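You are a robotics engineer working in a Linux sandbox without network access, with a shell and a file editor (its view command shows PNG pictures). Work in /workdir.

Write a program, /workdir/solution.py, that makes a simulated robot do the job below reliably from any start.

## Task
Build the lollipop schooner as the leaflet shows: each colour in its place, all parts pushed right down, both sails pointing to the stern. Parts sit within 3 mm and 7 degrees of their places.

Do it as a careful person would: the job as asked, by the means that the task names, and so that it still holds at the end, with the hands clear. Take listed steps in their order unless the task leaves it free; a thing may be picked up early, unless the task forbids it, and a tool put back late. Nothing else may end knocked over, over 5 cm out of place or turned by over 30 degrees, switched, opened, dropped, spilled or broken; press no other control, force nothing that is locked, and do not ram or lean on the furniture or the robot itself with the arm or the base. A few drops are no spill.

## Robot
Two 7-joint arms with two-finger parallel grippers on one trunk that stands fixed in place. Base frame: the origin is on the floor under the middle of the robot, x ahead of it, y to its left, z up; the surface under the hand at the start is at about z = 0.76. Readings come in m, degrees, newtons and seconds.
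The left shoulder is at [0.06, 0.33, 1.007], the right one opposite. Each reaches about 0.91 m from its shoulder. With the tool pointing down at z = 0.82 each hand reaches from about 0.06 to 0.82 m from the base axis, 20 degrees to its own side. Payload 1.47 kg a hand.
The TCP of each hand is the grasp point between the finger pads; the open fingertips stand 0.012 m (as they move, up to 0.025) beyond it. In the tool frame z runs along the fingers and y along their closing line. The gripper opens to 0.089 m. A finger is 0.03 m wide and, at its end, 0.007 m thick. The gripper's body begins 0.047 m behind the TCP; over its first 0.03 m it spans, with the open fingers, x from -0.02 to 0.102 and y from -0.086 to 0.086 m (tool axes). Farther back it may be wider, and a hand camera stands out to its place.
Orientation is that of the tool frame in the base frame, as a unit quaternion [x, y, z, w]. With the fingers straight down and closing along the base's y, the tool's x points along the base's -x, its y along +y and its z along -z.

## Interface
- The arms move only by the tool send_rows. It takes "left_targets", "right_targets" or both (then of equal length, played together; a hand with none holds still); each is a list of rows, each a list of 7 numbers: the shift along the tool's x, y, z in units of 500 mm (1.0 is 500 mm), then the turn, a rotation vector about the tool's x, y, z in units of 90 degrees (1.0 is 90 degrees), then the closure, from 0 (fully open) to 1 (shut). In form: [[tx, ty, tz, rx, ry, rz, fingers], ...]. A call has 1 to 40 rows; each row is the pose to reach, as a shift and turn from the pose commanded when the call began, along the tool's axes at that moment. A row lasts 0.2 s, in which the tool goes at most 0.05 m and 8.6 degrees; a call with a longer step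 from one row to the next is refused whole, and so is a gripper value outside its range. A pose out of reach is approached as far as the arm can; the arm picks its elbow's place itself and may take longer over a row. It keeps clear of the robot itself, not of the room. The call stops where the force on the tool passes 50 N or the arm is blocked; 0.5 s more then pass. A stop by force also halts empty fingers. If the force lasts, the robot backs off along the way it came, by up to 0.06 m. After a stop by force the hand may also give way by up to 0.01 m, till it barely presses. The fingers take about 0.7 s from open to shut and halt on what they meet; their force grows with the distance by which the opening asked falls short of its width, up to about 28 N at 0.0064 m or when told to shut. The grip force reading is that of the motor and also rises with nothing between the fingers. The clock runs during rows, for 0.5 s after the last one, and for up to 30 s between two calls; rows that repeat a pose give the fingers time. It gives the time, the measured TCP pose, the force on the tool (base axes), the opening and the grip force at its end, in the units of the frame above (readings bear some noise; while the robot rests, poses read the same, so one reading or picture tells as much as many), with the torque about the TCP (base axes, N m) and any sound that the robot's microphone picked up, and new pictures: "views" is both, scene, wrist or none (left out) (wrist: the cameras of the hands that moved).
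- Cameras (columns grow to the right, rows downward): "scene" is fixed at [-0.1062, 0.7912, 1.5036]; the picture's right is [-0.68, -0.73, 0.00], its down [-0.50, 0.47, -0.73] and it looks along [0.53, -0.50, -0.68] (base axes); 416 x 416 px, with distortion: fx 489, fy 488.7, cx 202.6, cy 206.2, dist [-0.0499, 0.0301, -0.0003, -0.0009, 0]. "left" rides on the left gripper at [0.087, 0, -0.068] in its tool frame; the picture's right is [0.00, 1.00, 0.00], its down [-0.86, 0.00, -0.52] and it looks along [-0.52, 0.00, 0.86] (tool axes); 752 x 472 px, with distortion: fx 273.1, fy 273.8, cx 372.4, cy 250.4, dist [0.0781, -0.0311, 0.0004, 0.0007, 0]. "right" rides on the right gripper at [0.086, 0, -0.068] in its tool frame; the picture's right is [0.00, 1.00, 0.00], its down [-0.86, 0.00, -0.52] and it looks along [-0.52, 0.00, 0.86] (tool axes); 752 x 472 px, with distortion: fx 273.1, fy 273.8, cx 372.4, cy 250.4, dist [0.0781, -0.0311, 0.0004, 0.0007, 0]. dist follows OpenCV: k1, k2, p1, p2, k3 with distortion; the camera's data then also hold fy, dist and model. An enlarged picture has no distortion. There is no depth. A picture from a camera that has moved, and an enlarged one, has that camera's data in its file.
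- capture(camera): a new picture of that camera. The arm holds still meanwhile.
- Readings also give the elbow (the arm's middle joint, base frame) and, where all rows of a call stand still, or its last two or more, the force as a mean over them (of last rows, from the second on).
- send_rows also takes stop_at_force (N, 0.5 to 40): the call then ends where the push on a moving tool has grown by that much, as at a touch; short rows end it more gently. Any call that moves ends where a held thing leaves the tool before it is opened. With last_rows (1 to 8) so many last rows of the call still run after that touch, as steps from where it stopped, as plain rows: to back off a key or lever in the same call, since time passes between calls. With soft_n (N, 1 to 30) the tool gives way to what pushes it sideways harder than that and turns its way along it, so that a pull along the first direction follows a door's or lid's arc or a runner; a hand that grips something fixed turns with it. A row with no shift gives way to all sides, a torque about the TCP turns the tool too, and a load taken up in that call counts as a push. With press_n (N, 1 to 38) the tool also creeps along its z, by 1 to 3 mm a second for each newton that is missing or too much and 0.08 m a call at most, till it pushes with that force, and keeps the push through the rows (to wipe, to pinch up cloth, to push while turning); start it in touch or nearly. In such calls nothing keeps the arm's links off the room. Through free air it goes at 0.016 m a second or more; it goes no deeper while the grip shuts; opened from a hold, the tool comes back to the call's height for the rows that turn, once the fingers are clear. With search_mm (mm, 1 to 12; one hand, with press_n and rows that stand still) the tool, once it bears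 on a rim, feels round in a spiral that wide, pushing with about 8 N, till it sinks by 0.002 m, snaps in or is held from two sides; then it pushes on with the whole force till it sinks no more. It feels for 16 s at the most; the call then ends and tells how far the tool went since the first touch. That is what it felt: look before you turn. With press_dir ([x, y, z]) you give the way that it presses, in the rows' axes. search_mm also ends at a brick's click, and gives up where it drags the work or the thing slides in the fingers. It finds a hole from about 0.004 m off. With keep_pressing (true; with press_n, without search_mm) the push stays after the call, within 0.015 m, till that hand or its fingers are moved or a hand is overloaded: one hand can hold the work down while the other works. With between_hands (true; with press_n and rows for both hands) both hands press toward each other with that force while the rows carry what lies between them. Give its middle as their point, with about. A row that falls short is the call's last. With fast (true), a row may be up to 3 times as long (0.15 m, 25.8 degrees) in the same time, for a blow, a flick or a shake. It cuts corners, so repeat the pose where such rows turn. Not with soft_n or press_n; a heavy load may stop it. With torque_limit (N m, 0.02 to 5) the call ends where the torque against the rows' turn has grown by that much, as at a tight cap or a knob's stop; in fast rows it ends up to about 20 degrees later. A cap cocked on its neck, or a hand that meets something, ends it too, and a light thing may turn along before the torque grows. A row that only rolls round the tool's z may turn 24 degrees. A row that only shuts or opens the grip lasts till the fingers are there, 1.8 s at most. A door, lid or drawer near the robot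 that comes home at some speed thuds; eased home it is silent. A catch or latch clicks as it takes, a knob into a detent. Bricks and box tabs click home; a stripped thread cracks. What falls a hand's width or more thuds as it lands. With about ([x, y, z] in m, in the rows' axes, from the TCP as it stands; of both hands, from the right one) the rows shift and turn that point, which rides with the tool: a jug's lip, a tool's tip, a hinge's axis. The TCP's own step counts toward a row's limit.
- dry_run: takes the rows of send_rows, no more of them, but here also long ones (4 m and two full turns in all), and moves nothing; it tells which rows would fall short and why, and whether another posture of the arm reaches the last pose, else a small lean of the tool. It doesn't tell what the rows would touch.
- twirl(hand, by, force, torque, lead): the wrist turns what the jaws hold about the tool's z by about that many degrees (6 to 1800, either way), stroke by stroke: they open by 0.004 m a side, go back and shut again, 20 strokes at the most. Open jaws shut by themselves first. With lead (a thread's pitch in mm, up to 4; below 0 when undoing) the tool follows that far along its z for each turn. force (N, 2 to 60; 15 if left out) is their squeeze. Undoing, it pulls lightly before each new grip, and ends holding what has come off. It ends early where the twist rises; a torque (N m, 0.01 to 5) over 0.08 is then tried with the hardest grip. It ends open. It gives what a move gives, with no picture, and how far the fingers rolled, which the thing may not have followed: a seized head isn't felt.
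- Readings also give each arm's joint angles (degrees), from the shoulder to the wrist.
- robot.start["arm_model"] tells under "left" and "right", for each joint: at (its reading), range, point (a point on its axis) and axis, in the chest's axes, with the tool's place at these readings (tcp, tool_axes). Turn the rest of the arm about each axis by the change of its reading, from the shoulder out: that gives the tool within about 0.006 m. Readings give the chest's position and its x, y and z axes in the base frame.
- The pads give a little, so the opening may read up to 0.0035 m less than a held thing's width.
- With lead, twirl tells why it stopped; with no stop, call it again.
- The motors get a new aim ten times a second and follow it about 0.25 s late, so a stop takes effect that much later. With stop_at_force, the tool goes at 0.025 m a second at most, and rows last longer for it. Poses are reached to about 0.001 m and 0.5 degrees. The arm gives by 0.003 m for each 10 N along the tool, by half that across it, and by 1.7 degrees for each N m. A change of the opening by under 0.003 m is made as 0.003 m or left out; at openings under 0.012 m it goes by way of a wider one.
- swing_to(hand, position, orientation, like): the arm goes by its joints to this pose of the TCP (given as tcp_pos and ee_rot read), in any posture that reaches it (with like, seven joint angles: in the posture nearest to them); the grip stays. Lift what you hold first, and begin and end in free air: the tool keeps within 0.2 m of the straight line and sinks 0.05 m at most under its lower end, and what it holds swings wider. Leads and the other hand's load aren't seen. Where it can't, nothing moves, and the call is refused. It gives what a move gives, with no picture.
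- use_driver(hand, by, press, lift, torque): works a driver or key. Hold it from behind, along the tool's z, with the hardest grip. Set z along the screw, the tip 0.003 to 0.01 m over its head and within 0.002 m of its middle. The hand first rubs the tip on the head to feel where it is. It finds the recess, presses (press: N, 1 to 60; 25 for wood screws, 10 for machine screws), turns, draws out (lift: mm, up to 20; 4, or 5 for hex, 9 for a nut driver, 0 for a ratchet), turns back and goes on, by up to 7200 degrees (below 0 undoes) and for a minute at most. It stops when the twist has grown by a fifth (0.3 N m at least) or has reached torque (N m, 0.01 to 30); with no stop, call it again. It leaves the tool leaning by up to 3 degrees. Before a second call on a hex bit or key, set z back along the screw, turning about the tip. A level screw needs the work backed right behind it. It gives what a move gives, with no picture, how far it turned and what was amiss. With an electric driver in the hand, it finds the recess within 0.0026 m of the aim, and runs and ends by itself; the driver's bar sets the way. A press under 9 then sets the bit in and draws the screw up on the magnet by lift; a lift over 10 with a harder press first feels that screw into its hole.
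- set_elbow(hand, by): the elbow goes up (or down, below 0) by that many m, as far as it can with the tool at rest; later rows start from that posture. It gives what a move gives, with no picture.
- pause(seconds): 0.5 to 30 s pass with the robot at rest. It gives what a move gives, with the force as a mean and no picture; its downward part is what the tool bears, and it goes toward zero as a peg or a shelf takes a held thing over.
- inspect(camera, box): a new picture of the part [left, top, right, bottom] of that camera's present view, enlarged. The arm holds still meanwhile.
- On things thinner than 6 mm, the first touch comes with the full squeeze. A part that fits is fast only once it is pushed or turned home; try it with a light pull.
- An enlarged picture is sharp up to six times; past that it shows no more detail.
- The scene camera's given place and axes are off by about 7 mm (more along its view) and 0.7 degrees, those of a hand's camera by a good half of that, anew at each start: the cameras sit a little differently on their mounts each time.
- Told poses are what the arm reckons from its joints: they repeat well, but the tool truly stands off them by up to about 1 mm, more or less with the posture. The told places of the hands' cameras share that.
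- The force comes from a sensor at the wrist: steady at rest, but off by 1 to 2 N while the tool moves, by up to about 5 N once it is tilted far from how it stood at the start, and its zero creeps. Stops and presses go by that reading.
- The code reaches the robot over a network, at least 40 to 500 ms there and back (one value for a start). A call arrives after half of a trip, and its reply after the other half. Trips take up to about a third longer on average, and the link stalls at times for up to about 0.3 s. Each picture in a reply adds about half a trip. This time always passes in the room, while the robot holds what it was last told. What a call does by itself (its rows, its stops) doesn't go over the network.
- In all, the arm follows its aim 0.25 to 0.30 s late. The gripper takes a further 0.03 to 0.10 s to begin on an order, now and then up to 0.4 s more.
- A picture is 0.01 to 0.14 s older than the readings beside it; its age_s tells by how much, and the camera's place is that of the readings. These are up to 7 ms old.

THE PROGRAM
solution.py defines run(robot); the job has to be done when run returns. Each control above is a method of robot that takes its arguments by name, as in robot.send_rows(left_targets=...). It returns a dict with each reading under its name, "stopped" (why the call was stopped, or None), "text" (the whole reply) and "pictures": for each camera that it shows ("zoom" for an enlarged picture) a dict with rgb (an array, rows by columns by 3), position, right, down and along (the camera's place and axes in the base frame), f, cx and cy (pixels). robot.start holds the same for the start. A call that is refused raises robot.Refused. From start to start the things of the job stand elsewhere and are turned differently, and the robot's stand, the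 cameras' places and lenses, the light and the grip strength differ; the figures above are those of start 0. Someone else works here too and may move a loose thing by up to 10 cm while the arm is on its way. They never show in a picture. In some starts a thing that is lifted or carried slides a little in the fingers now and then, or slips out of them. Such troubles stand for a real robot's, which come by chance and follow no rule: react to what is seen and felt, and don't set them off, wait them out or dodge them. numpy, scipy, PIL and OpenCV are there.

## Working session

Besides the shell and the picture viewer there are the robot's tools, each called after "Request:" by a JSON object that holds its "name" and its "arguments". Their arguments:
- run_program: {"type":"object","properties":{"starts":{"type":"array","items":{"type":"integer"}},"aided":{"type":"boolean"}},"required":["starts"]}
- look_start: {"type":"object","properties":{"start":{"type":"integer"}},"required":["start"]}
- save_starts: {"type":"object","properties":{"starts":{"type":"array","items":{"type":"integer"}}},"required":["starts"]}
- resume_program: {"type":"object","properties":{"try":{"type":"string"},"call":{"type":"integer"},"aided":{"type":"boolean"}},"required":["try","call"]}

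Start 0 reads:
time: 0.0
left_tcp_pos: [0.3643, 0.5273, 1.0857]
left_ee_rot: [0.0, 1.0, 0.0, 0.0]
left_ft_force: [0.0, 0.0, 0.0]
left_moment: [0.0, 0.0, 0.0]
left_gripper_width: 0.0888
left_finger_force: 0.1
left_joint angles: [-51.8, -23.3, 14.9, 119.4, 5.9, 83.2, 141.3]
left_elbow: [0.028, 0.267, 1.2961]
right_tcp_pos: [0.4623, 0.0131, 1.0472]
right_ee_rot: [0.0, 1.0, -0.001, 0.0]
right_ft_force: [0.0, 0.0, 0.0]
right_moment: [0.0, 0.0, 0.0]
right_gripper_width: 0.0888
right_finger_force: 0.1
right_joint angles: [31.9, 10.0, 9.5, 91.6, -1.7, 78.6, -138.4]
right_elbow: [0.142, -0.269, 1.287]
chest position: [-0.0001, 0.0001, 1.0073]
chest axes: [[1.0, -0.0002, 0.0], [0.0002, 1.0, 0.0], [0.0, 0.0, 1.0]]
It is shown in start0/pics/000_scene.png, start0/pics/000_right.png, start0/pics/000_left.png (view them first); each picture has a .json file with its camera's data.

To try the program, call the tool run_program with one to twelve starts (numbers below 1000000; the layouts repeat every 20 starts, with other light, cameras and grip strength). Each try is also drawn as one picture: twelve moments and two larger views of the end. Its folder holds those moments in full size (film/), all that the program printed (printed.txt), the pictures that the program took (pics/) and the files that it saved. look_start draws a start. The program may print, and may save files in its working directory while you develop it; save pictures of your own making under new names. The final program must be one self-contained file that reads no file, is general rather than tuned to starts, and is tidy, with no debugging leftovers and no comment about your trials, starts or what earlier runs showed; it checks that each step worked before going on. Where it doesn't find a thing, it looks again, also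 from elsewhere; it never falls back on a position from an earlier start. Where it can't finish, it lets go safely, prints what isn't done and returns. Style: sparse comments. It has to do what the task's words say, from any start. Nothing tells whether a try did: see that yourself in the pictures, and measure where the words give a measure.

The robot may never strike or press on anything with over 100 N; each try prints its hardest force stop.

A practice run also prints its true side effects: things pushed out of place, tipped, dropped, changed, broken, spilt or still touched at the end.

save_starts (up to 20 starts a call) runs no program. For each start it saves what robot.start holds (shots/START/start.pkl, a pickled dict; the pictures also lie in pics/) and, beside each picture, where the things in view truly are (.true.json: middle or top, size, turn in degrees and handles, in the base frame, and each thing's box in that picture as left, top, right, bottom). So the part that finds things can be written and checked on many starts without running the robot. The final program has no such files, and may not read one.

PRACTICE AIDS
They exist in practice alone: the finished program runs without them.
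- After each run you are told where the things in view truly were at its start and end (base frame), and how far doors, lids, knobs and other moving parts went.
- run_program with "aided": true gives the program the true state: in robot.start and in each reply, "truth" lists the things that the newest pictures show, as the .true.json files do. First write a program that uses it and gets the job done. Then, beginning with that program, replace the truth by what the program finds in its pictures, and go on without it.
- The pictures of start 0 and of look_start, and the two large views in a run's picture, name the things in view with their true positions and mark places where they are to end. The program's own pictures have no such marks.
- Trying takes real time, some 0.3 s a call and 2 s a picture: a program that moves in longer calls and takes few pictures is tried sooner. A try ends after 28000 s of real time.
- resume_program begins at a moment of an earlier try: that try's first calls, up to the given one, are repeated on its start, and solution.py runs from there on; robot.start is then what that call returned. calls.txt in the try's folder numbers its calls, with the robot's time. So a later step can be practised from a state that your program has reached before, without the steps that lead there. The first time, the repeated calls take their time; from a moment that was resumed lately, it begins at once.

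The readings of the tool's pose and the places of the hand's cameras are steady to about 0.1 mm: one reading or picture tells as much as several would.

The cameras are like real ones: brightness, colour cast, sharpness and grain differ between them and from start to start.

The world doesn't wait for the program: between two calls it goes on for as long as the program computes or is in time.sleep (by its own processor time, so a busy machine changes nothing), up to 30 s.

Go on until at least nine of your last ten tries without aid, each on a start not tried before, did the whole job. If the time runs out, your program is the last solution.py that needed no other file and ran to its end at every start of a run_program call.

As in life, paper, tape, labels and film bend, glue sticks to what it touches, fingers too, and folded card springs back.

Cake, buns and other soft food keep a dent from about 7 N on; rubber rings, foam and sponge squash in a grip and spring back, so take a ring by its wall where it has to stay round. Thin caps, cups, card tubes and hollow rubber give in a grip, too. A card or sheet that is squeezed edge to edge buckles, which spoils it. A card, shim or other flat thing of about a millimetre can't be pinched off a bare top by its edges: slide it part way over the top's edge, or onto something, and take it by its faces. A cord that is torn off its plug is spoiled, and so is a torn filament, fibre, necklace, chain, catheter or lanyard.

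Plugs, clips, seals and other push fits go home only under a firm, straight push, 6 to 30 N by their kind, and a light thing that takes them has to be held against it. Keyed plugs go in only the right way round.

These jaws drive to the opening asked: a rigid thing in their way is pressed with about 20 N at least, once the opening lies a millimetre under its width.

```bash
cd /workdir; ls -laR . | head -50; cat start0/pics/*.json; nproc; free -g; python3 -V
```

```text
.:
total 16
drwxr-xr-x  4 agent agent 4096 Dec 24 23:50 .
drwxr-xr-x 22 root  root  4096 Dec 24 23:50 ..
drwxr-xr-x  2 agent agent 4096 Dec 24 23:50 pics
drwxr-xr-x  3 agent agent 4096 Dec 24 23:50 start0

./pics:
total 8
drwxr-xr-x 2 agent agent 4096 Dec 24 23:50 .
drwxr-xr-x 4 agent agent 4096 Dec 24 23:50 ..

./start0:
total 12
drwxr-xr-x 3 agent agent 4096 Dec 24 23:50 .
drwxr-xr-x 4 agent agent 4096 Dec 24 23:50 ..
drwxr-xr-x 2 agent agent 4096 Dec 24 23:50 pics

./start0/pics:
total 1288
drwxr-xr-x 2 agent agent   4096 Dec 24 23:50 .
drwxr-xr-x 3 agent agent   4096 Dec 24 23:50 ..
-rw-r--r-- 1 agent agent    274 Jan  1  1970 000_left.json
-rw-r--r-- 1 agent agent 506583 Jan  1  1970 000_left.png
-rw-r--r-- 1 agent agent    274 Jan  1  1970 000_right.json
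-rw-r--r-- 1 agent agent 514050 Jan  1  1970 000_right.png
-rw-r--r-- 1 agent agent    280 Jan  1  1970 000_scene.json
-rw-r--r-- 1 agent agent 272759 Jan  1  1970 000_scene.png
{"position": [0.2779, 0.5269, 1.1537], "right": [-0.0003, 1.0, -0.002], "down": [0.8556, 0.0013, 0.5178], "along": [0.5178, -0.0016, -0.8556], "f": 273.1, "cx": 372.4, "cy": 250.4, "fy": 273.8, "dist": [0.0781, -0.0311, 0.0004, 0.0007, 0], "model": "radial", "age_s": 0.115}{"position": [0.3757, 0.0126, 1.1161], "right": [-0.0002, 1.0, -0.0035], "down": [0.8562, 0.002, 0.5165], "along": [0.5165, -0.0029, -0.8562], "f": 273.1, "cx": 372.4, "cy": 250.4, "fy": 273.8, "dist": [0.0781, -0.0311, 0.0004, 0.0007, 0], "model": "radial", "age_s": 0.097}{"position": [-0.1062, 0.7912, 1.5036], "right": [-0.6821, -0.7313, 0.0], "down": [-0.5004, 0.4667, -0.7292], "along": [0.5333, -0.4974, -0.6843], "f": 489.0, "cx": 202.6, "cy": 206.2, "fy": 488.7, "dist": [-0.0499, 0.0301, -0.0003, -0.0009, 0], "model": "radial", "age_s": 0.109}2
               total        used        free      shared  buff/cache   available
Mem:               3           0           3           0           0           3
Swap:              0           0           0
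Python 3.13.15
```

View /workdir/start0/pics/000_scene.png

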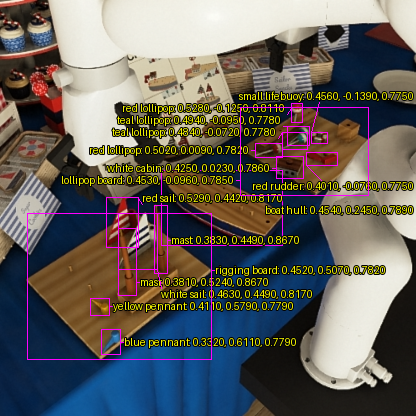

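View /workdir/start0/pics/000_right.png

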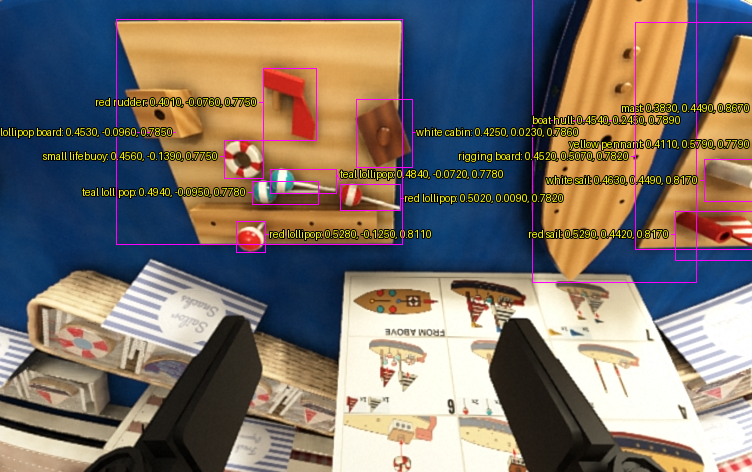

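View /workdir/start0/pics/000_left.png

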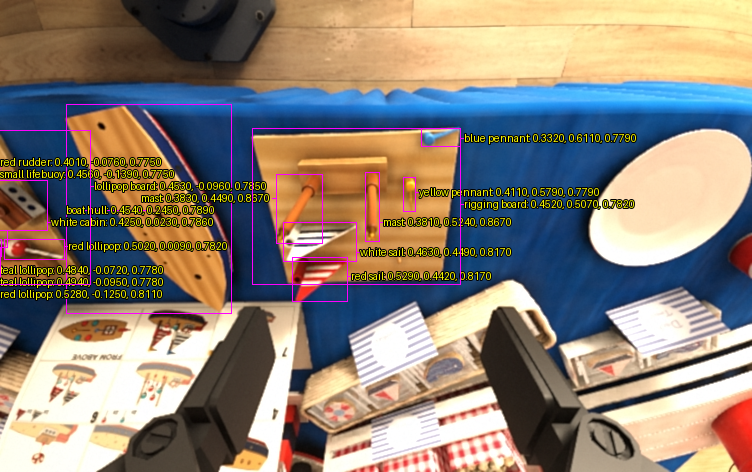

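Request:
{"name": "save_starts", "arguments": {"starts": [0,1,2,3,4,5,6,7,8,9,10,11,12,13,14,15,16,17,18,19]}}

```text
shots/0: start.pkl, pics/000_scene.true.json, pics/000_right.true.json, pics/000_left.true.json
shots/1: start.pkl, pics/000_scene.true.json, pics/000_right.true.json, pics/000_left.true.json
shots/2: start.pkl, pics/000_scene.true.json, pics/000_right.true.json, pics/000_left.true.json
shots/3: start.pkl, pics/000_scene.true.json, pics/000_right.true.json, pics/000_left.true.json
shots/4: start.pkl, pics/000_scene.true.json, pics/000_right.true.json, pics/000_left.true.json
shots/5: start.pkl, pics/000_scene.true.json, pics/000_right.true.json, pics/000_left.true.json
shots/6: start.pkl, pics/000_scene.true.json, pics/000_right.true.json, pics/000_left.true.json
shots/7: start.pkl, pics/000_scene.true.json, pics/000_right.true.json, pics/000_left.true.json
shots/8: start.pkl, pics/000_scene.true.json, pics/000_right.true.json, pics/000_left.true.json
shots/9: start.pkl, pics/000_scene.true.json, pics/000_right.true.json, pics/000_left.true.json
shots/10: start.pkl, pics/000_scene.true.json, pics/000_right.true.json, pics/000_left.true.json
shots/11: start.pkl, pics/000_scene.true.json, pics/000_right.true.json, pics/000_left.true.json
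shots/12: start.pkl, pics/000_scene.true.json, pics/000_right.true.json, pics/000_left.true.json
shots/13: start.pkl, pics/000_scene.true.json, pics/000_right.true.json, pics/000_left.true.json
shots/14: start.pkl, pics/000_scene.true.json, pics/000_right.true.json, pics/000_left.true.json
shots/15: start.pkl, pics/000_scene.true.json, pics/000_right.true.json, pics/000_left.true.json
shots/16: start.pkl, pics/000_scene.true.json, pics/000_right.true.json, pics/000_left.true.json
shots/17: start.pkl, pics/000_scene.true.json, pics/000_right.true.json, pics/000_left.true.json
shots/18: start.pkl, pics/000_scene.true.json, pics/000_right.true.json, pics/000_left.true.json
shots/19: start.pkl, pics/000_scene.true.json, pics/000_right.true.json, pics/000_left.true.json
```

```bash
cd /workdir; ls shots/0 shots/0/pics; cat shots/0/pics/000_right.true.json; echo; cat shots/0/pics/000_left.true.json; python3 -c "
import pickle
s=pickle.load(open('shots/0/start.pkl','rb'))
for k,v in s.items():
    if k=='pictures':
        for c,p in v.items(): print(c,{a:(b if a!='rgb' else b.shape) for a,b in p.items()})
    else: print(k,':',v)
"; pip list 2>/dev/null
```

```text
shots/0:
pics
start.pkl

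shots/0/pics:
000_left.json
000_left.png
000_left.true.json
000_right.json
000_right.png
000_right.true.json
000_scene.json
000_scene.png
000_scene.true.json
{"time_s": 0.0, "things": [{"name": "boat hull", "centre": [0.454, 0.245, 0.789], "size": [0.298, 0.1, 0.059], "yaw": 10.0, "tilt": 0, "foot_top_z": [0.76, 0.819], "box": [532, -40, 696, 282]}, {"name": "mast", "centre": [0.381, 0.524, 0.867], "size": [0.016, 0.016, 0.188], "yaw": -88.0, "tilt": 0, "foot_top_z": [0.773, 0.961]}, {"name": "red sail", "centre": [0.529, 0.442, 0.817], "size": [0.081, 0.018, 0.098], "yaw": -88.0, "tilt": 1, "foot_top_z": [0.768, 0.867], "box": [675, 211, 783, 260]}, {"name": "yellow pennant", "centre": [0.411, 0.579, 0.779], "size": [0.047, 0.014, 0.021], "yaw": -171.0, "tilt": 0, "foot_top_z": [0.769, 0.79], "box": [810, 132, 821, 162]}, {"name": "mast", "centre": [0.383, 0.449, 0.867], "size": [0.016, 0.016, 0.188], "yaw": -88.0, "tilt": 0, "foot_top_z": [0.773, 0.961], "box": [793, 90, 807, 130]}, {"name": "white sail", "centre": [0.463, 0.449, 0.817], "size": [0.101, 0.018, 0.098], "yaw": -88.0, "tilt": 1, "foot_top_z": [0.767, 0.867], "box": [704, 159, 815, 201]}, {"name": "blue pennant", "centre": [0.332, 0.611, 0.779], "size": [0.047, 0.014, 0.021], "yaw": -73.0, "tilt": 0, "foot_top_z": [0.769, 0.79]}, {"name": "red lollipop", "centre": [0.502, 0.009, 0.782], "size": [0.027, 0.026, 0.078], "yaw": -16.0, "tilt": 90, "foot_top_z": [0.769, 0.795], "box": [340, 184, 400, 210]}, {"name": "teal lollipop", "centre": [0.484, -0.072, 0.778], "size": [0.027, 0.026, 0.078], "yaw": -14.0, "tilt": 80, "foot_top_z": [0.758, 0.797], "box": [270, 169, 336, 193]}, {"name": "teal lollipop", "centre": [0.494, -0.095, 0.778], "size": [0.027, 0.026, 0.078], "yaw": 170.0, "tilt": 80, "foot_top_z": [0.753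, 0.803], "box": [252, 181, 318, 204]}, {"name": "red lollipop", "centre": [0.528, -0.125, 0.811], "size": [0.027, 0.026, 0.078], "yaw": -89.0, "tilt": 0, "foot_top_z": [0.772, 0.85], "box": [236, 221, 265, 252]}, {"name": "white cabin", "centre": [0.425, 0.023, 0.786], "size": [0.054, 0.042, 0.035], "yaw": 24.0, "tilt": 0, "foot_top_z": [0.769, 0.804], "box": [356, 99, 412, 167]}, {"name": "small lifebuoy", "centre": [0.456, -0.139, 0.775], "size": [0.04, 0.038, 0.012], "yaw": 69.0, "tilt": 0, "foot_top_z": [0.769, 0.781], "box": [224, 140, 263, 178]}, {"name": "red rudder", "centre": [0.401, -0.076, 0.775], "size": [0.054, 0.014, 0.054], "yaw": -105.0, "tilt": 84, "foot_top_z": [0.765, 0.785], "box": [263, 68, 316, 140]}, {"name": "lollipop board", "centre": [0.453, -0.096, 0.785], "size": [0.27, 0.24, 0.051], "yaw": -89.0, "tilt": 0, "foot_top_z": [0.76, 0.811], "box": [116, 19, 402, 244]}, {"name": "rigging board", "centre": [0.452, 0.507, 0.782], "size": [0.27, 0.24, 0.045], "yaw": -88.0, "tilt": 0, "foot_top_z": [0.76, 0.805], "box": [635, 22, 830, 249]}]}
{"time_s": 0.0, "things": [{"name": "boat hull", "centre": [0.454, 0.245, 0.789], "size": [0.298, 0.1, 0.059], "yaw": 10.0, "tilt": 0, "foot_top_z": [0.76, 0.819], "box": [66, 104, 231, 313]}, {"name": "mast", "centre": [0.381, 0.524, 0.867], "size": [0.016, 0.016, 0.188], "yaw": -88.0, "tilt": 0, "foot_top_z": [0.773, 0.961], "box": [365, 172, 379, 241]}, {"name": "red sail", "centre": [0.529, 0.442, 0.817], "size": [0.081, 0.018, 0.098], "yaw": -88.0, "tilt": 1, "foot_top_z": [0.768, 0.867], "box": [292, 257, 347, 301]}, {"name": "yellow pennant", "centre": [0.411, 0.579, 0.779], "size": [0.047, 0.014, 0.021], "yaw": -171.0, "tilt": 0, "foot_top_z": [0.769, 0.79], "box": [403, 177, 415, 211]}, {"name": "mast",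 "centre": [0.383, 0.449, 0.867], "size": [0.016, 0.016, 0.188], "yaw": -88.0, "tilt": 0, "foot_top_z": [0.773, 0.961], "box": [276, 174, 322, 243]}, {"name": "white sail", "centre": [0.463, 0.449, 0.817], "size": [0.101, 0.018, 0.098], "yaw": -88.0, "tilt": 1, "foot_top_z": [0.767, 0.867], "box": [283, 222, 356, 261]}, {"name": "blue pennant", "centre": [0.332, 0.611, 0.779], "size": [0.047, 0.014, 0.021], "yaw": -73.0, "tilt": 0, "foot_top_z": [0.769, 0.79], "box": [421, 128, 460, 146]}, {"name": "red lollipop", "centre": [0.502, 0.009, 0.782], "size": [0.027, 0.026, 0.078], "yaw": -16.0, "tilt": 90, "foot_top_z": [0.769, 0.795], "box": [4, 239, 64, 259]}, {"name": "teal lollipop", "centre": [0.484, -0.072, 0.778], "size": [0.027, 0.026, 0.078], "yaw": -14.0, "tilt": 80, "foot_top_z": [0.758, 0.797], "box": [-48, 230, 7, 247]}, {"name": "teal lollipop", "centre": [0.494, -0.095, 0.778], "size": [0.027, 0.026, 0.078], "yaw": 170.0, "tilt": 80, "foot_top_z": [0.753, 0.803], "box": [-53, 239, 1, 256]}, {"name": "red lollipop", "centre": [0.528, -0.125, 0.811], "size": [0.027, 0.026, 0.078], "yaw": -89.0, "tilt": 0, "foot_top_z": [0.772, 0.85], "box": [-71, 269, -38, 297]}, {"name": "white cabin", "centre": [0.425, 0.023, 0.786], "size": [0.054, 0.042, 0.035], "yaw": 24.0, "tilt": 0, "foot_top_z": [0.769, 0.804], "box": [-23, 180, 47, 230]}, {"name": "small lifebuoy", "centre": [0.456, -0.139, 0.775], "size": [0.04, 0.038, 0.012], "yaw": 69.0, "tilt": 0, "foot_top_z": [0.769, 0.781], "box": [-70, 211, -44, 238]}, {"name": "red rudder", "centre": [0.401, -0.076, 0.775], "size": [0.054, 0.014, 0.054], "yaw": -105.0, "tilt": 84, "foot_top_z": [0.765, 0.785], "box": [-72, 164, -22, 212]}, {"name": "lollipop board", "centre": [0.453, -0.096, 0.785], "size": [0.27, 0.24, 0.051],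 "yaw": -89.0, "tilt": 0, "foot_top_z": [0.76, 0.811], "box": [-80, 130, 90, 284]}, {"name": "rigging board", "centre": [0.452, 0.507, 0.782], "size": [0.27, 0.24, 0.045], "yaw": -88.0, "tilt": 0, "foot_top_z": [0.76, 0.805], "box": [252, 128, 460, 284]}]}stopped : None
text : time: 0.0
left_tcp_pos: [0.3643, 0.5273, 1.0857]
left_ee_rot: [0.0, 1.0, 0.0, 0.0]
left_ft_force: [0.0, 0.0, 0.0]
left_moment: [0.0, 0.0, 0.0]
left_gripper_width: 0.0888
left_finger_force: 0.1
left_joint angles: [-51.8, -23.3, 14.9, 119.4, 5.9, 83.2, 141.3]
left_elbow: [0.028, 0.267, 1.2961]
right_tcp_pos: [0.4623, 0.0131, 1.0472]
right_ee_rot: [0.0, 1.0, -0.001, 0.0]
right_ft_force: [0.0, 0.0, 0.0]
right_moment: [0.0, 0.0, 0.0]
right_gripper_width: 0.0888
right_finger_force: 0.1
right_joint angles: [31.9, 10.0, 9.5, 91.6, -1.7, 78.6, -138.4]
right_elbow: [0.142, -0.269, 1.287]
chest position: [-0.0001, 0.0001, 1.0073]
chest axes: [[1.0, -0.0002, 0.0], [0.0002, 1.0, 0.0], [0.0, 0.0, 1.0]]
time : 0.0
left_tcp_pos : [0.3643, 0.5273, 1.0857]
left_ee_rot : [0.0, 1.0, 0.0, 0.0]
left_ft_force : [0.0, 0.0, 0.0]
left_moment : [0.0, 0.0, 0.0]
left_gripper_width : 0.0888
left_finger_force : 0.1
left_joint angles : [-51.8, -23.3, 14.9, 119.4, 5.9, 83.2, 141.3]
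left_elbow : [0.028, 0.267, 1.2961]
right_tcp_pos : [0.4623, 0.0131, 1.0472]
right_ee_rot : [0.0, 1.0, -0.001, 0.0]
right_ft_force : [0.0, 0.0, 0.0]
right_moment : [0.0, 0.0, 0.0]
right_gripper_width : 0.0888
right_finger_force : 0.1
right_joint angles : [31.9, 10.0, 9.5, 91.6, -1.7, 78.6, -138.4]
right_elbow : [0.142, -0.269, 1.287]
chest position : [-0.0001, 0.0001, 1.0073]
chest axes : [[1.0, -0.0002, 0.0], [0.0002, 1.0, 0.0], [0.0, 0.0, 1.0]]
scene {'position': array([-0.1062,  0.7912,  1.5036]), 'right': array([-0.6821, -0.7313,  0.    ]), 'down': array([-0.5004,  0.4667, -0.7292]), 'along': array([ 0.5333, -0.4974, -0.6843]), 'f': 489.0, 'cx': 202.6, 'cy': 206.2, 'fy': 488.7, 'dist': array([-0.0499,  0.0301, -0.0003, -0.0009,  0.    ]), 'model': 'radial', 'age_s': 0.109, 'rgb': (416, 416, 3)}
right {'position': array([0.3757, 0.0126, 1.1161]), 'right': array([-2.0e-04,  1.0e+00, -3.5e-03]), 'down': array([0.8562, 0.002 , 0.5165]), 'along': array([ 0.5165, -0.0029, -0.8562]), 'f': 273.1, 'cx': 372.4, 'cy': 250.4, 'fy': 273.8, 'dist': array([ 0.0781, -0.0311,  0.0004,  0.0007,  0.    ]), 'model': 'radial', 'age_s': 0.097, 'rgb': (472, 752, 3)}
left {'position': array([0.2779, 0.5269, 1.1537]), 'right': array([-3.e-04,  1.e+00, -2.e-03]), 'down': array([0.8556, 0.0013, 0.5178]), 'along': array([ 0.5178, -0.0016, -0.8556]), 'f': 273.1, 'cx': 372.4, 'cy': 250.4, 'fy': 273.8, 'dist': array([ 0.0781, -0.0311,  0.0004,  0.0007,  0.    ]), 'model': 'radial', 'age_s': 0.115, 'rgb': (472, 752, 3)}
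arm_model : {'left': {'at': [-51.76, -23.28, 14.85, 119.37, 5.85, 83.2, 141.27], 'range': [[-175.0, 175.0], [-116.0, 118.0], [-175.0, 175.0], [-3.0, 181.0], [-175.0, 175.0], [-95.0, 178.0], [-175.0, 175.0]], 'point': [[0.06, 0.33, 0.0], [0.06, 0.33, 0.0], [-0.0117, 0.2391, 0.2691], [0.0277, 0.2673, 0.2892], [0.305, 0.4798, 0.3255], [0.305, 0.4798, 0.3255], [0.3643, 0.5274, 0.2286]], 'axis': [[0.0, 0.0, -1.0], [-0.7854, 0.619, 0.0], [0.2447, 0.3104, -0.9186], [-0.6134, 0.7833, 0.1013], [-0.7744, -0.6217, 0.1175], [-0.626, 0.7798, 0.0], [-0.0007, -0.0006, 1.0]], 'slides': [False, False, False, False, False, False, False], 'tcp': [0.3644, 0.5275, 0.0788], 'tool_axes': [[-1.0, -0.0004, -0.0007], [-0.0004, 1.0, 0.0006], [0.0007, 0.0006, -1.0]]}, 'right': {'at': [31.94, 10.02, 9.51, 91.62, -1.69, 78.56, -138.36], 'range': [[-175.0, 175.0], [-116.0, 118.0], [-175.0, 175.0], [-3.0, 181.0], [-175.0, 175.0], [-95.0, 178.0], [-175.0, 175.0]], 'point': [[0.06, -0.33, 0.0], [0.06, -0.33, 0.0], [0.1033, -0.303, 0.2885], [0.142, -0.2687, 0.2795], [0.4058, -0.0371, 0.2871], [0.4058, -0.0371, 0.2871], [0.4626, 0.0133, 0.19]], 'axis': [[0.0, 0.0, 1.0], [-0.529, 0.8486, 0.0], [0.1477, 0.0921, 0.9847], [-0.6598, 0.7509, 0.0288], [0.7323, 0.6511, -0.1995], [-0.6645, 0.7473, -0.0002], [-0.0008, -0.0009, -1.0]], 'slides': [False, False, False, False, False, False, False], 'tcp': [0.4624, 0.0131, 0.0402], 'tool_axes': [[-1.0, 0.0001, 0.0008], [0.0001, 1.0, -0.0009], [-0.0008, -0.0009, -1.0]]}}
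```

```bash
cd /workdir; python3 -c "
import json,glob
for s in range(20):
    T={}
    for c in ['scene','left','right']:
        for t in json.load(open(f'shots/{s}/pics/000_{c}.true.json'))['things']:
            T[(t['name'],tuple(t['centre']))]=t
    print('--',s)
    if s<6:
      for k in sorted(T):
        t=T[k]; print('  ',t['name'],t['centre'],t['size'],t['yaw'],t['tilt'],t['foot_top_z'],[x for x in t if x not in ('name','centre','size','yaw','tilt','foot_top_z','box')])
    else:
      print('  ', '; '.join(f\"{T[k]['name']} {T[k]['centre'][0]:.2f},{T[k]['centre'][1]:.2f} y{T[k]['yaw']:.0f} t{T[k]['tilt']}\" for k in sorted(T)))
"; python3 -c "import cv2,scipy,numpy,PIL;print(cv2.__version__,scipy.__version__,numpy.__version__,PIL.__version__)"; python3 -c "import matplotlib" ; python3 -c "import mujoco"; which gcc g++ cc
```

```text
-- 0
   blue pennant [0.332, 0.611, 0.779] [0.047, 0.014, 0.021] -73.0 0 [0.769, 0.79] []
   boat hull [0.454, 0.245, 0.789] [0.298, 0.1, 0.059] 10.0 0 [0.76, 0.819] []
   lollipop board [0.453, -0.096, 0.785] [0.27, 0.24, 0.051] -89.0 0 [0.76, 0.811] []
   mast [0.381, 0.524, 0.867] [0.016, 0.016, 0.188] -88.0 0 [0.773, 0.961] []
   mast [0.383, 0.449, 0.867] [0.016, 0.016, 0.188] -88.0 0 [0.773, 0.961] []
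   red lollipop [0.502, 0.009, 0.782] [0.027, 0.026, 0.078] -16.0 90 [0.769, 0.795] []
   red lollipop [0.528, -0.125, 0.811] [0.027, 0.026, 0.078] -89.0 0 [0.772, 0.85] []
   red rudder [0.401, -0.076, 0.775] [0.054, 0.014, 0.054] -105.0 84 [0.765, 0.785] []
   red sail [0.529, 0.442, 0.817] [0.081, 0.018, 0.098] -88.0 1 [0.768, 0.867] []
   rigging board [0.452, 0.507, 0.782] [0.27, 0.24, 0.045] -88.0 0 [0.76, 0.805] []
   small lifebuoy [0.456, -0.139, 0.775] [0.04, 0.038, 0.012] 69.0 0 [0.769, 0.781] []
   teal lollipop [0.484, -0.072, 0.778] [0.027, 0.026, 0.078] -14.0 80 [0.758, 0.797] []
   teal lollipop [0.494, -0.095, 0.778] [0.027, 0.026, 0.078] 170.0 80 [0.753, 0.803] []
   white cabin [0.425, 0.023, 0.786] [0.054, 0.042, 0.035] 24.0 0 [0.769, 0.804] []
   white sail [0.463, 0.449, 0.817] [0.101, 0.018, 0.098] -88.0 1 [0.767, 0.867] []
   yellow pennant [0.411, 0.579, 0.779] [0.047, 0.014, 0.021] -171.0 0 [0.769, 0.79] []
-- 1
   blue pennant [0.418, 0.656, 0.77] [0.047, 0.014, 0.021] -2.0 0 [0.76, 0.781] []
   boat hull [0.416, 0.192, 0.789] [0.298, 0.1, 0.059] 62.0 0 [0.76, 0.819] []
   lollipop board [0.462, -0.115, 0.785] [0.27, 0.24, 0.051] -90.0 0 [0.76, 0.811] []
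   mast [0.375, 0.452, 0.867] [0.016, 0.016, 0.188] -93.0 0 [0.773, 0.961] []
   mast [0.379, 0.527, 0.867] [0.016, 0.016, 0.188] -93.0 0 [0.773, 0.961] []
   red lollipop [0.498, -0.137, 0.778] [0.027, 0.026, 0.078] -9.0 80 [0.758, 0.797] []
   red lollipop [0.576, -0.015, 0.782] [0.027, 0.026, 0.078] 177.0 90 [0.769, 0.795] []
   red rudder [0.468, -0.015, 0.775] [0.054, 0.014, 0.054] 53.0 84 [0.765, 0.785] []
   red sail [0.519, 0.432, 0.817] [0.081, 0.018, 0.098] -93.0 1 [0.768, 0.867] []
   rigging board [0.448, 0.503, 0.782] [0.27, 0.24, 0.045] -93.0 0 [0.76, 0.805] []
   small lifebuoy [0.463, -0.244, 0.775] [0.04, 0.038, 0.012] -144.0 0 [0.769, 0.781] []
   teal lollipop [0.507, -0.091, 0.782] [0.027, 0.026, 0.078] -170.0 90 [0.769, 0.795] []
   teal lollipop [0.57, -0.218, 0.778] [0.027, 0.026, 0.078] 15.0 80 [0.758, 0.797] []
   white cabin [0.365, -0.151, 0.786] [0.054, 0.042, 0.035] -90.0 0 [0.769, 0.804] []
   white sail [0.455, 0.445, 0.817] [0.101, 0.018, 0.098] -93.0 1 [0.767, 0.867] []
   yellow pennant [0.417, 0.597, 0.779] [0.047, 0.014, 0.021] -124.0 0 [0.769, 0.79] []
-- 2
   blue pennant [0.449, 0.585, 0.779] [0.047, 0.014, 0.021] 101.0 0 [0.769, 0.79] []
   boat hull [0.497, 0.251, 0.789] [0.298, 0.1, 0.059] -102.0 0 [0.76, 0.819] []
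   lollipop board [0.512, -0.065, 0.785] [0.27, 0.24, 0.051] -90.0 0 [0.76, 0.811] []
   mast [0.418, 0.584, 0.867] [0.016, 0.016, 0.188] -89.0 0 [0.773, 0.961] []
   mast [0.42, 0.509, 0.867] [0.016, 0.016, 0.188] -89.0 0 [0.773, 0.961] []
   red lollipop [0.618, 0.041, 0.782] [0.027, 0.026, 0.078] -174.0 90 [0.769, 0.795] []
   red lollipop [0.621, -0.117, 0.79] [0.027, 0.026, 0.078] 167.0 41 [0.75, 0.83] []
   red rudder [0.509, 0.058, 0.774] [0.054, 0.014, 0.054] 4.0 81 [0.763, 0.785] []
   red sail [0.565, 0.5, 0.817] [0.081, 0.018, 0.098] -89.0 1 [0.768, 0.867] []
   rigging board [0.489, 0.565, 0.782] [0.27, 0.24, 0.045] -89.0 0 [0.76, 0.805] []
   small lifebuoy [0.421, -0.083, 0.775] [0.04, 0.038, 0.012] 166.0 0 [0.769, 0.781] []
   teal lollipop [0.548, -0.026, 0.782] [0.027, 0.026, 0.078] 7.0 90 [0.769, 0.795] []
   teal lollipop [0.558, -0.181, 0.782] [0.027, 0.026, 0.078] -143.0 90 [0.769, 0.795] []
   white cabin [0.379, 0.036, 0.783] [0.054, 0.042, 0.035] 94.0 18 [0.759, 0.807] []
   white sail [0.5, 0.508, 0.817] [0.101, 0.018, 0.098] -89.0 1 [0.767, 0.867] []
   yellow pennant [0.442, 0.453, 0.779] [0.047, 0.014, 0.021] 44.0 0 [0.769, 0.79] []
-- 3
   blue pennant [0.479, 0.604, 0.779] [0.047, 0.014, 0.021] -24.0 0 [0.769, 0.79] []
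   boat hull [0.514, 0.2, 0.789] [0.298, 0.1, 0.059] -95.0 0 [0.76, 0.819] []
   lollipop board [0.462, -0.115, 0.785] [0.27, 0.24, 0.051] -90.0 0 [0.76, 0.811] []
   mast [0.382, 0.459, 0.867] [0.016, 0.016, 0.188] -92.0 0 [0.773, 0.961] []
   mast [0.385, 0.534, 0.867] [0.016, 0.016, 0.188] -92.0 0 [0.773, 0.961] []
   red lollipop [0.492, 0.062, 0.773] [0.027, 0.026, 0.078] 51.0 90 [0.756, 0.79] []
   red lollipop [0.562, -0.125, 0.791] [0.027, 0.026, 0.078] 85.0 45 [0.755, 0.828] []
   red rudder [0.468, -0.057, 0.775] [0.054, 0.014, 0.054] -32.0 84 [0.765, 0.785] []
   red sail [0.527, 0.44, 0.817] [0.081, 0.018, 0.098] -92.0 1 [0.768, 0.867] []
   rigging board [0.455, 0.511, 0.782] [0.27, 0.24, 0.045] -92.0 0 [0.76, 0.805] []
   small lifebuoy [0.367, -0.214, 0.775] [0.04, 0.038, 0.012] 69.0 0 [0.769, 0.781] []
   teal lollipop [0.497, -0.209, 0.782] [0.027, 0.026, 0.078] 4.0 90 [0.769, 0.795] []
   teal lollipop [0.617, -0.105, 0.769] [0.027, 0.026, 0.078] -38.0 80 [0.744, 0.794] []
   white cabin [0.366, -0.007, 0.786] [0.054, 0.042, 0.035] -136.0 0 [0.769, 0.804] []
   white sail [0.462, 0.453, 0.817] [0.101, 0.018, 0.098] -92.0 1 [0.767, 0.867] []
   yellow pennant [0.46, 0.664, 0.765] [0.047, 0.014, 0.021] 0.0 90 [0.754, 0.775] []
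-- 4
   blue pennant [0.423, 0.672, 0.779] [0.047, 0.014, 0.021] -147.0 0 [0.769, 0.79] []
   boat hull [0.476, 0.263, 0.789] [0.298, 0.1, 0.059] -92.0 0 [0.76, 0.819] []
   lollipop board [0.462, -0.065, 0.785] [0.27, 0.24, 0.051] -90.0 0 [0.76, 0.811] []
   mast [0.392, 0.51, 0.867] [0.016, 0.016, 0.188] -90.0 0 [0.773, 0.961] []
   mast [0.392, 0.585, 0.867] [0.016, 0.016, 0.188] -90.0 0 [0.773, 0.961] []
   red lollipop [0.488, -0.127, 0.782] [0.027, 0.026, 0.078] 164.0 90 [0.769, 0.795] []
   red lollipop [0.499, 0.039, 0.782] [0.027, 0.026, 0.078] -25.0 90 [0.769, 0.795] []
   red rudder [0.475, -0.175, 0.775] [0.054, 0.014, 0.054] -89.0 84 [0.765, 0.785] []
   red sail [0.537, 0.497, 0.817] [0.081, 0.018, 0.098] -90.0 1 [0.768, 0.867] []
   rigging board [0.462, 0.565, 0.782] [0.27, 0.24, 0.045] -90.0 0 [0.76, 0.805] []
   small lifebuoy [0.368, -0.171, 0.775] [0.04, 0.038, 0.012] -27.0 0 [0.769, 0.781] []
   teal lollipop [0.568, -0.033, 0.79] [0.027, 0.026, 0.078] 12.0 41 [0.751, 0.829] []
   teal lollipop [0.57, -0.199, 0.773] [0.027, 0.026, 0.078] -48.0 90 [0.76, 0.786] []
   white cabin [0.367, 0.057, 0.786] [0.054, 0.042, 0.035] -128.0 0 [0.769, 0.804] []
   white sail [0.472, 0.507, 0.817] [0.101, 0.018, 0.098] -90.0 1 [0.767, 0.867] []
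   yellow pennant [0.456, 0.607, 0.779] [0.047, 0.014, 0.021] -81.0 0 [0.769, 0.79] []
-- 5
   blue pennant [0.413, 0.288, 0.764] [0.047, 0.014, 0.021] 51.0 90 [0.754, 0.775] []
   boat hull [0.553, 0.075, 0.789] [0.298, 0.1, 0.059] 5.0 0 [0.76, 0.819] []
   lollipop board [0.562, -0.265, 0.785] [0.27, 0.24, 0.051] -90.0 0 [0.76, 0.811] []
   mast [0.492, 0.31, 0.867] [0.016, 0.016, 0.188] -90.0 0 [0.773, 0.961] []
   mast [0.492, 0.385, 0.867] [0.016, 0.016, 0.188] -90.0 0 [0.773, 0.961] []
   red lollipop [0.591, -0.142, 0.774] [0.027, 0.026, 0.078] 178.0 92 [0.754, 0.793] []
   red lollipop [0.595, -0.277, 0.782] [0.027, 0.026, 0.078] 180.0 90 [0.769, 0.795] []
   red rudder [0.458, -0.317, 0.775] [0.054, 0.014, 0.054] -78.0 84 [0.765, 0.785] []
   red sail [0.637, 0.298, 0.817] [0.081, 0.018, 0.098] -90.0 1 [0.768, 0.867] []
   rigging board [0.562, 0.365, 0.782] [0.27, 0.24, 0.045] -90.0 0 [0.76, 0.805] []
   small lifebuoy [0.574, -0.377, 0.775] [0.04, 0.038, 0.012] 15.0 0 [0.769, 0.781] []
   teal lollipop [0.712, -0.221, 0.769] [0.027, 0.026, 0.078] -153.0 80 [0.749, 0.788] []
   teal lollipop [0.725, -0.283, 0.769] [0.027, 0.026, 0.078] 83.0 80 [0.745, 0.792] []
   white cabin [0.465, -0.171, 0.786] [0.054, 0.042, 0.035] -149.0 0 [0.769, 0.804] []
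   white sail [0.572, 0.308, 0.817] [0.101, 0.018, 0.098] -90.0 1 [0.767, 0.867] []
   yellow pennant [0.467, 0.432, 0.779] [0.047, 0.014, 0.021] 173.0 0 [0.769, 0.79] []
-- 6
   blue pennant 0.41,0.47 y76 t0; boat hull 0.45,0.10 y-173 t0; mast 0.38,0.36 y-86 t0; mast 0.39,0.29 y-86 t0; red lollipop 0.49,-0.16 y178 t90; red lollipop 0.54,-0.29 y-90 t3; red rudder 0.57,-0.26 y138 t84; red sail 0.53,0.29 y-86 t1; rigging board 0.45,0.35 y-86 t0; small lifebuoy 0.37,-0.17 y61 t0; striped menu card 0.69,0.41 y-55 t59; teal lollipop 0.50,-0.24 y-164 t90; teal lollipop 0.57,-0.36 y161 t90; white cabin 0.35,-0.37 y-22 t0; white sail 0.47,0.29 y-86 t1; yellow pennant 0.42,0.37 y81 t0
-- 7
   blue pennant 0.48,0.53 y-141 t0; boat hull 0.43,0.10 y-112 t0; lollipop board 0.47,-0.22 y-92 t0; mast 0.39,0.36 y-90 t0; mast 0.39,0.43 y-90 t0; red lollipop 0.44,-0.29 y-136 t80; red lollipop 0.58,-0.12 y-157 t41; red rudder 0.40,-0.13 y18 t84; red sail 0.54,0.35 y-90 t1; rigging board 0.46,0.41 y-90 t0; small lifebuoy 0.47,-0.11 y-31 t0; teal lollipop 0.49,-0.35 y91 t80; teal lollipop 0.57,-0.25 y74 t41; white cabin 0.35,-0.20 y60 t0; white sail 0.47,0.36 y-90 t1; yellow pennant 0.34,0.50 y-51 t0
-- 8
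   blue pennant 0.56,0.43 y-153 t0; boat hull 0.64,0.06 y97 t0; lollipop board 0.66,-0.27 y-90 t0; mast 0.59,0.31 y-90 t0; mast 0.59,0.39 y-90 t0; red lollipop 0.76,-0.35 y97 t48; red lollipop 0.79,-0.12 y21 t80; red rudder 0.55,-0.38 y97 t65; red sail 0.74,0.30 y-90 t1; small lifebuoy 0.57,-0.31 y-31 t0; teal lollipop 0.75,-0.43 y116 t80; teal lollipop 0.78,-0.24 y-3 t90; white cabin 0.65,-0.30 y150 t0; white sail 0.67,0.31 y-90 t1; yellow pennant 0.67,0.51 y-3 t0
-- 9
   blue pennant 0.37,0.48 y-50 t0; boat hull 0.44,0.09 y-92 t0; lollipop board 0.46,-0.21 y-90 t0; mast 0.38,0.41 y-87 t0; mast 0.38,0.34 y-87 t0; red lollipop 0.54,-0.24 y-90 t0; red lollipop 0.60,-0.08 y-158 t80; red rudder 0.55,-0.36 y-101 t83; red sail 0.53,0.33 y-87 t1; side plate 0.43,0.84 y-90 t0; small lifebuoy 0.34,-0.32 y-17 t24; teal lollipop 0.49,-0.29 y-5 t90; teal lollipop 0.54,-0.19 y-90 t3; white cabin 0.37,-0.11 y-105 t0; white sail 0.46,0.34 y-87 t1; yellow pennant 0.39,0.52 y0 t0
-- 10
   blue pennant 0.40,0.68 y-92 t0; boat hull 0.49,0.24 y-92 t0; lollipop board 0.51,-0.07 y-90 t0; mast 0.42,0.58 y-89 t0; mast 0.42,0.50 y-89 t0; red lollipop 0.49,-0.22 y-84 t76; red lollipop 0.67,0.02 y-125 t80; red rudder 0.49,-0.23 y153 t84; red sail 0.57,0.49 y-89 t1; rigging board 0.49,0.56 y-89 t0; small lifebuoy 0.38,-0.06 y114 t21; teal lollipop 0.49,-0.18 y-39 t84; teal lollipop 0.66,-0.06 y-24 t90; white cabin 0.41,-0.18 y130 t0; white sail 0.51,0.50 y-89 t1; yellow pennant 0.50,0.68 y46 t0
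-- 11
   blue pennant 0.56,0.48 y-90 t0; boat hull 0.51,0.12 y-136 t0; lollipop board 0.50,-0.21 y-93 t0; mast 0.43,0.37 y-90 t0; mast 0.43,0.45 y-90 t0; red lollipop 0.53,-0.23 y21 t90; red lollipop 0.61,-0.12 y172 t90; red rudder 0.39,-0.21 y143 t84; red sail 0.58,0.36 y-90 t1; rigging board 0.50,0.43 y-90 t0; small lifebuoy 0.39,-0.34 y67 t29; teal lollipop 0.52,-0.34 y-120 t90; teal lollipop 0.58,-0.18 y-93 t2; white cabin 0.46,-0.10 y48 t0; white sail 0.51,0.37 y-90 t1; yellow pennant 0.56,0.54 y80 t0
-- 12
   blue pennant 0.45,0.51 y-167 t0; boat hull 0.44,0.05 y-93 t0; mast 0.34,0.30 y-90 t0; mast 0.34,0.37 y-90 t0; red lollipop 0.38,-0.29 y23 t80; red lollipop 0.49,-0.29 y-169 t49; red rudder 0.30,-0.39 y161 t80; red sail 0.48,0.29 y-90 t1; rigging board 0.41,0.35 y-90 t0; small lifebuoy 0.30,-0.33 y43 t0; striped menu card 0.64,0.41 y-55 t59; teal lollipop 0.42,-0.34 y-166 t90; teal lollipop 0.42,-0.28 y-171 t80; white cabin 0.31,-0.18 y11 t0; white sail 0.42,0.30 y-90 t1; yellow pennant 0.31,0.47 y46 t0
-- 13
   blue pennant 0.39,0.58 y23 t0; boat hull 0.48,0.24 y-101 t0; lollipop board 0.51,-0.07 y-90 t0; mast 0.44,0.58 y-90 t0; mast 0.44,0.50 y-90 t0; red lollipop 0.56,-0.10 y-63 t52; red lollipop 0.62,0.05 y26 t90; red rudder 0.47,-0.23 y145 t84; red sail 0.58,0.49 y-90 t1; rigging board 0.51,0.56 y-90 t0; small lifebuoy 0.55,-0.19 y171 t0; teal lollipop 0.52,-0.12 y178 t80; teal lollipop 0.54,-0.04 y-10 t80; white cabin 0.41,-0.17 y-80 t0; white sail 0.52,0.50 y-90 t1; yellow pennant 0.56,0.70 y172 t0
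-- 14
   blue pennant 0.39,0.69 y-169 t0; boat hull 0.42,0.26 y102 t0; lollipop board 0.46,-0.07 y-91 t0; mast 0.37,0.54 y-90 t0; mast 0.37,0.61 y-90 t0; red lollipop 0.56,0.04 y25 t90; red lollipop 0.63,-0.08 y-93 t80; red rudder 0.37,-0.15 y23 t84; red sail 0.52,0.53 y-90 t1; rigging board 0.44,0.59 y-90 t0; small lifebuoy 0.38,-0.06 y-64 t0; teal lollipop 0.53,-0.04 y-91 t3; teal lollipop 0.56,-0.16 y-2 t80; white cabin 0.47,-0.10 y-175 t0; white sail 0.45,0.54 y-90 t1; yellow pennant 0.47,0.68 y-152 t0
-- 15
   blue pennant 0.41,0.38 y-176 t0; boat hull 0.47,0.14 y-95 t0; lollipop board 0.51,-0.17 y-90 t0; mast 0.43,0.49 y-88 t0; mast 0.44,0.41 y-88 t0; red lollipop 0.52,-0.20 y-138 t80; red lollipop 0.67,-0.13 y-155 t80; red rudder 0.53,-0.26 y25 t84; red sail 0.58,0.41 y-88 t1; rigging board 0.51,0.47 y-88 t0; small lifebuoy 0.39,-0.16 y-30 t26; teal lollipop 0.65,-0.19 y-86 t71; teal lollipop 0.66,-0.31 y130 t90; white cabin 0.53,-0.10 y42 t0; white sail 0.52,0.41 y-88 t1; yellow pennant 0.54,0.53 y-113 t0
-- 16
   blue pennant 0.42,0.40 y-86 t0; boat hull 0.35,0.06 y-99 t0; lollipop board 0.40,-0.29 y-94 t0; mast 0.34,0.31 y-90 t0; mast 0.34,0.39 y-90 t0; red lollipop 0.47,-0.33 y-94 t0; red lollipop 0.48,-0.21 y-94 t0; red rudder 0.42,-0.24 y137 t84; red sail 0.49,0.30 y-90 t1; schooner leaflet 0.67,0.03 y-90 t0; small lifebuoy 0.42,-0.18 y110 t0; teal lollipop 0.45,-0.49 y-148 t80; teal lollipop 0.47,-0.27 y-94 t2; white cabin 0.39,-0.34 y-143 t0; white sail 0.42,0.31 y-90 t1; yellow pennant 0.27,0.25 y92 t90
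-- 17
   blue pennant 0.41,0.51 y114 t0; boat hull 0.49,0.10 y-44 t0; lollipop board 0.50,-0.21 y-93 t0; mast 0.42,0.42 y-88 t0; mast 0.42,0.35 y-88 t0; red lollipop 0.56,-0.11 y145 t90; red lollipop 0.57,-0.24 y-93 t0; red rudder 0.45,-0.23 y-89 t84; red sail 0.57,0.34 y-88 t1; rigging board 0.49,0.41 y-88 t0; small lifebuoy 0.51,-0.29 y-130 t0; teal lollipop 0.49,-0.46 y-30 t80; teal lollipop 0.53,-0.15 y14 t90; white cabin 0.48,-0.13 y-99 t0; white sail 0.50,0.35 y-88 t1; yellow pennant 0.55,0.43 y-11 t0
-- 18
   blue pennant 0.37,0.53 y27 t0; boat hull 0.44,0.11 y-91 t0; lollipop board 0.41,-0.21 y-90 t0; mast 0.34,0.36 y-90 t0; mast 0.34,0.43 y-90 t0; red lollipop 0.45,-0.11 y179 t80; red lollipop 0.52,-0.25 y76 t46; red rudder 0.28,-0.22 y-165 t92; red sail 0.49,0.35 y-90 t1; schooner leaflet 0.67,0.08 y-90 t0; small lifebuoy 0.44,-0.26 y82 t0; teal lollipop 0.50,-0.34 y105 t41; teal lollipop 0.53,-0.17 y-5 t71; white cabin 0.28,-0.07 y73 t20; white sail 0.42,0.36 y-90 t1; yellow pennant 0.29,0.33 y-46 t0
-- 19
   blue pennant 0.42,0.62 y143 t0; boat hull 0.52,0.19 y-93 t0; lollipop board 0.46,-0.12 y-90 t0; mast 0.38,0.47 y-93 t0; mast 0.38,0.55 y-93 t0; red lollipop 0.47,-0.29 y-33 t80; red lollipop 0.54,-0.03 y-90 t3; red rudder 0.36,-0.24 y28 t65; red sail 0.52,0.45 y-93 t1; schooner leaflet 0.72,0.18 y-90 t0; small lifebuoy 0.34,-0.15 y111 t0; teal lollipop 0.47,-0.20 y39 t80; teal lollipop 0.64,-0.10 y33 t80; white cabin 0.41,-0.11 y73 t0; white sail 0.46,0.47 y-93 t1; yellow pennant 0.48,0.58 y-128 t0
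4.12.0 1.16.1 2.3.5 12.3.0Traceback (most recent call last):
  File "<string>", line 1, in <module>
    import matplotlib
ModuleNotFoundError: No module named 'matplotlib'
which: no gcc in (/usr/local/sbin:/usr/local/bin:/usr/sbin:/usr/bin:/sbin:/bin)
which: no g++ in (/usr/local/sbin:/usr/local/bin:/usr/sbin:/usr/bin:/sbin:/bin)
which: no cc in (/usr/local/sbin:/usr/local/bin:/usr/sbin:/usr/bin:/sbin:/bin)
```

```bash
cd /workdir; mkdir -p v; python3 -c "
from PIL import Image
for k in range(2):
  W=Image.new('RGB',(416*4,416*3))
  for i in range(10):
    W.paste(Image.open(f'shots/{k*10+i}/pics/000_scene.png'),(416*(i%4),416*(i//4)))
  W.save(f'v/scenes{k}.jpg',quality=90)
"
```

```text
(no output)
```

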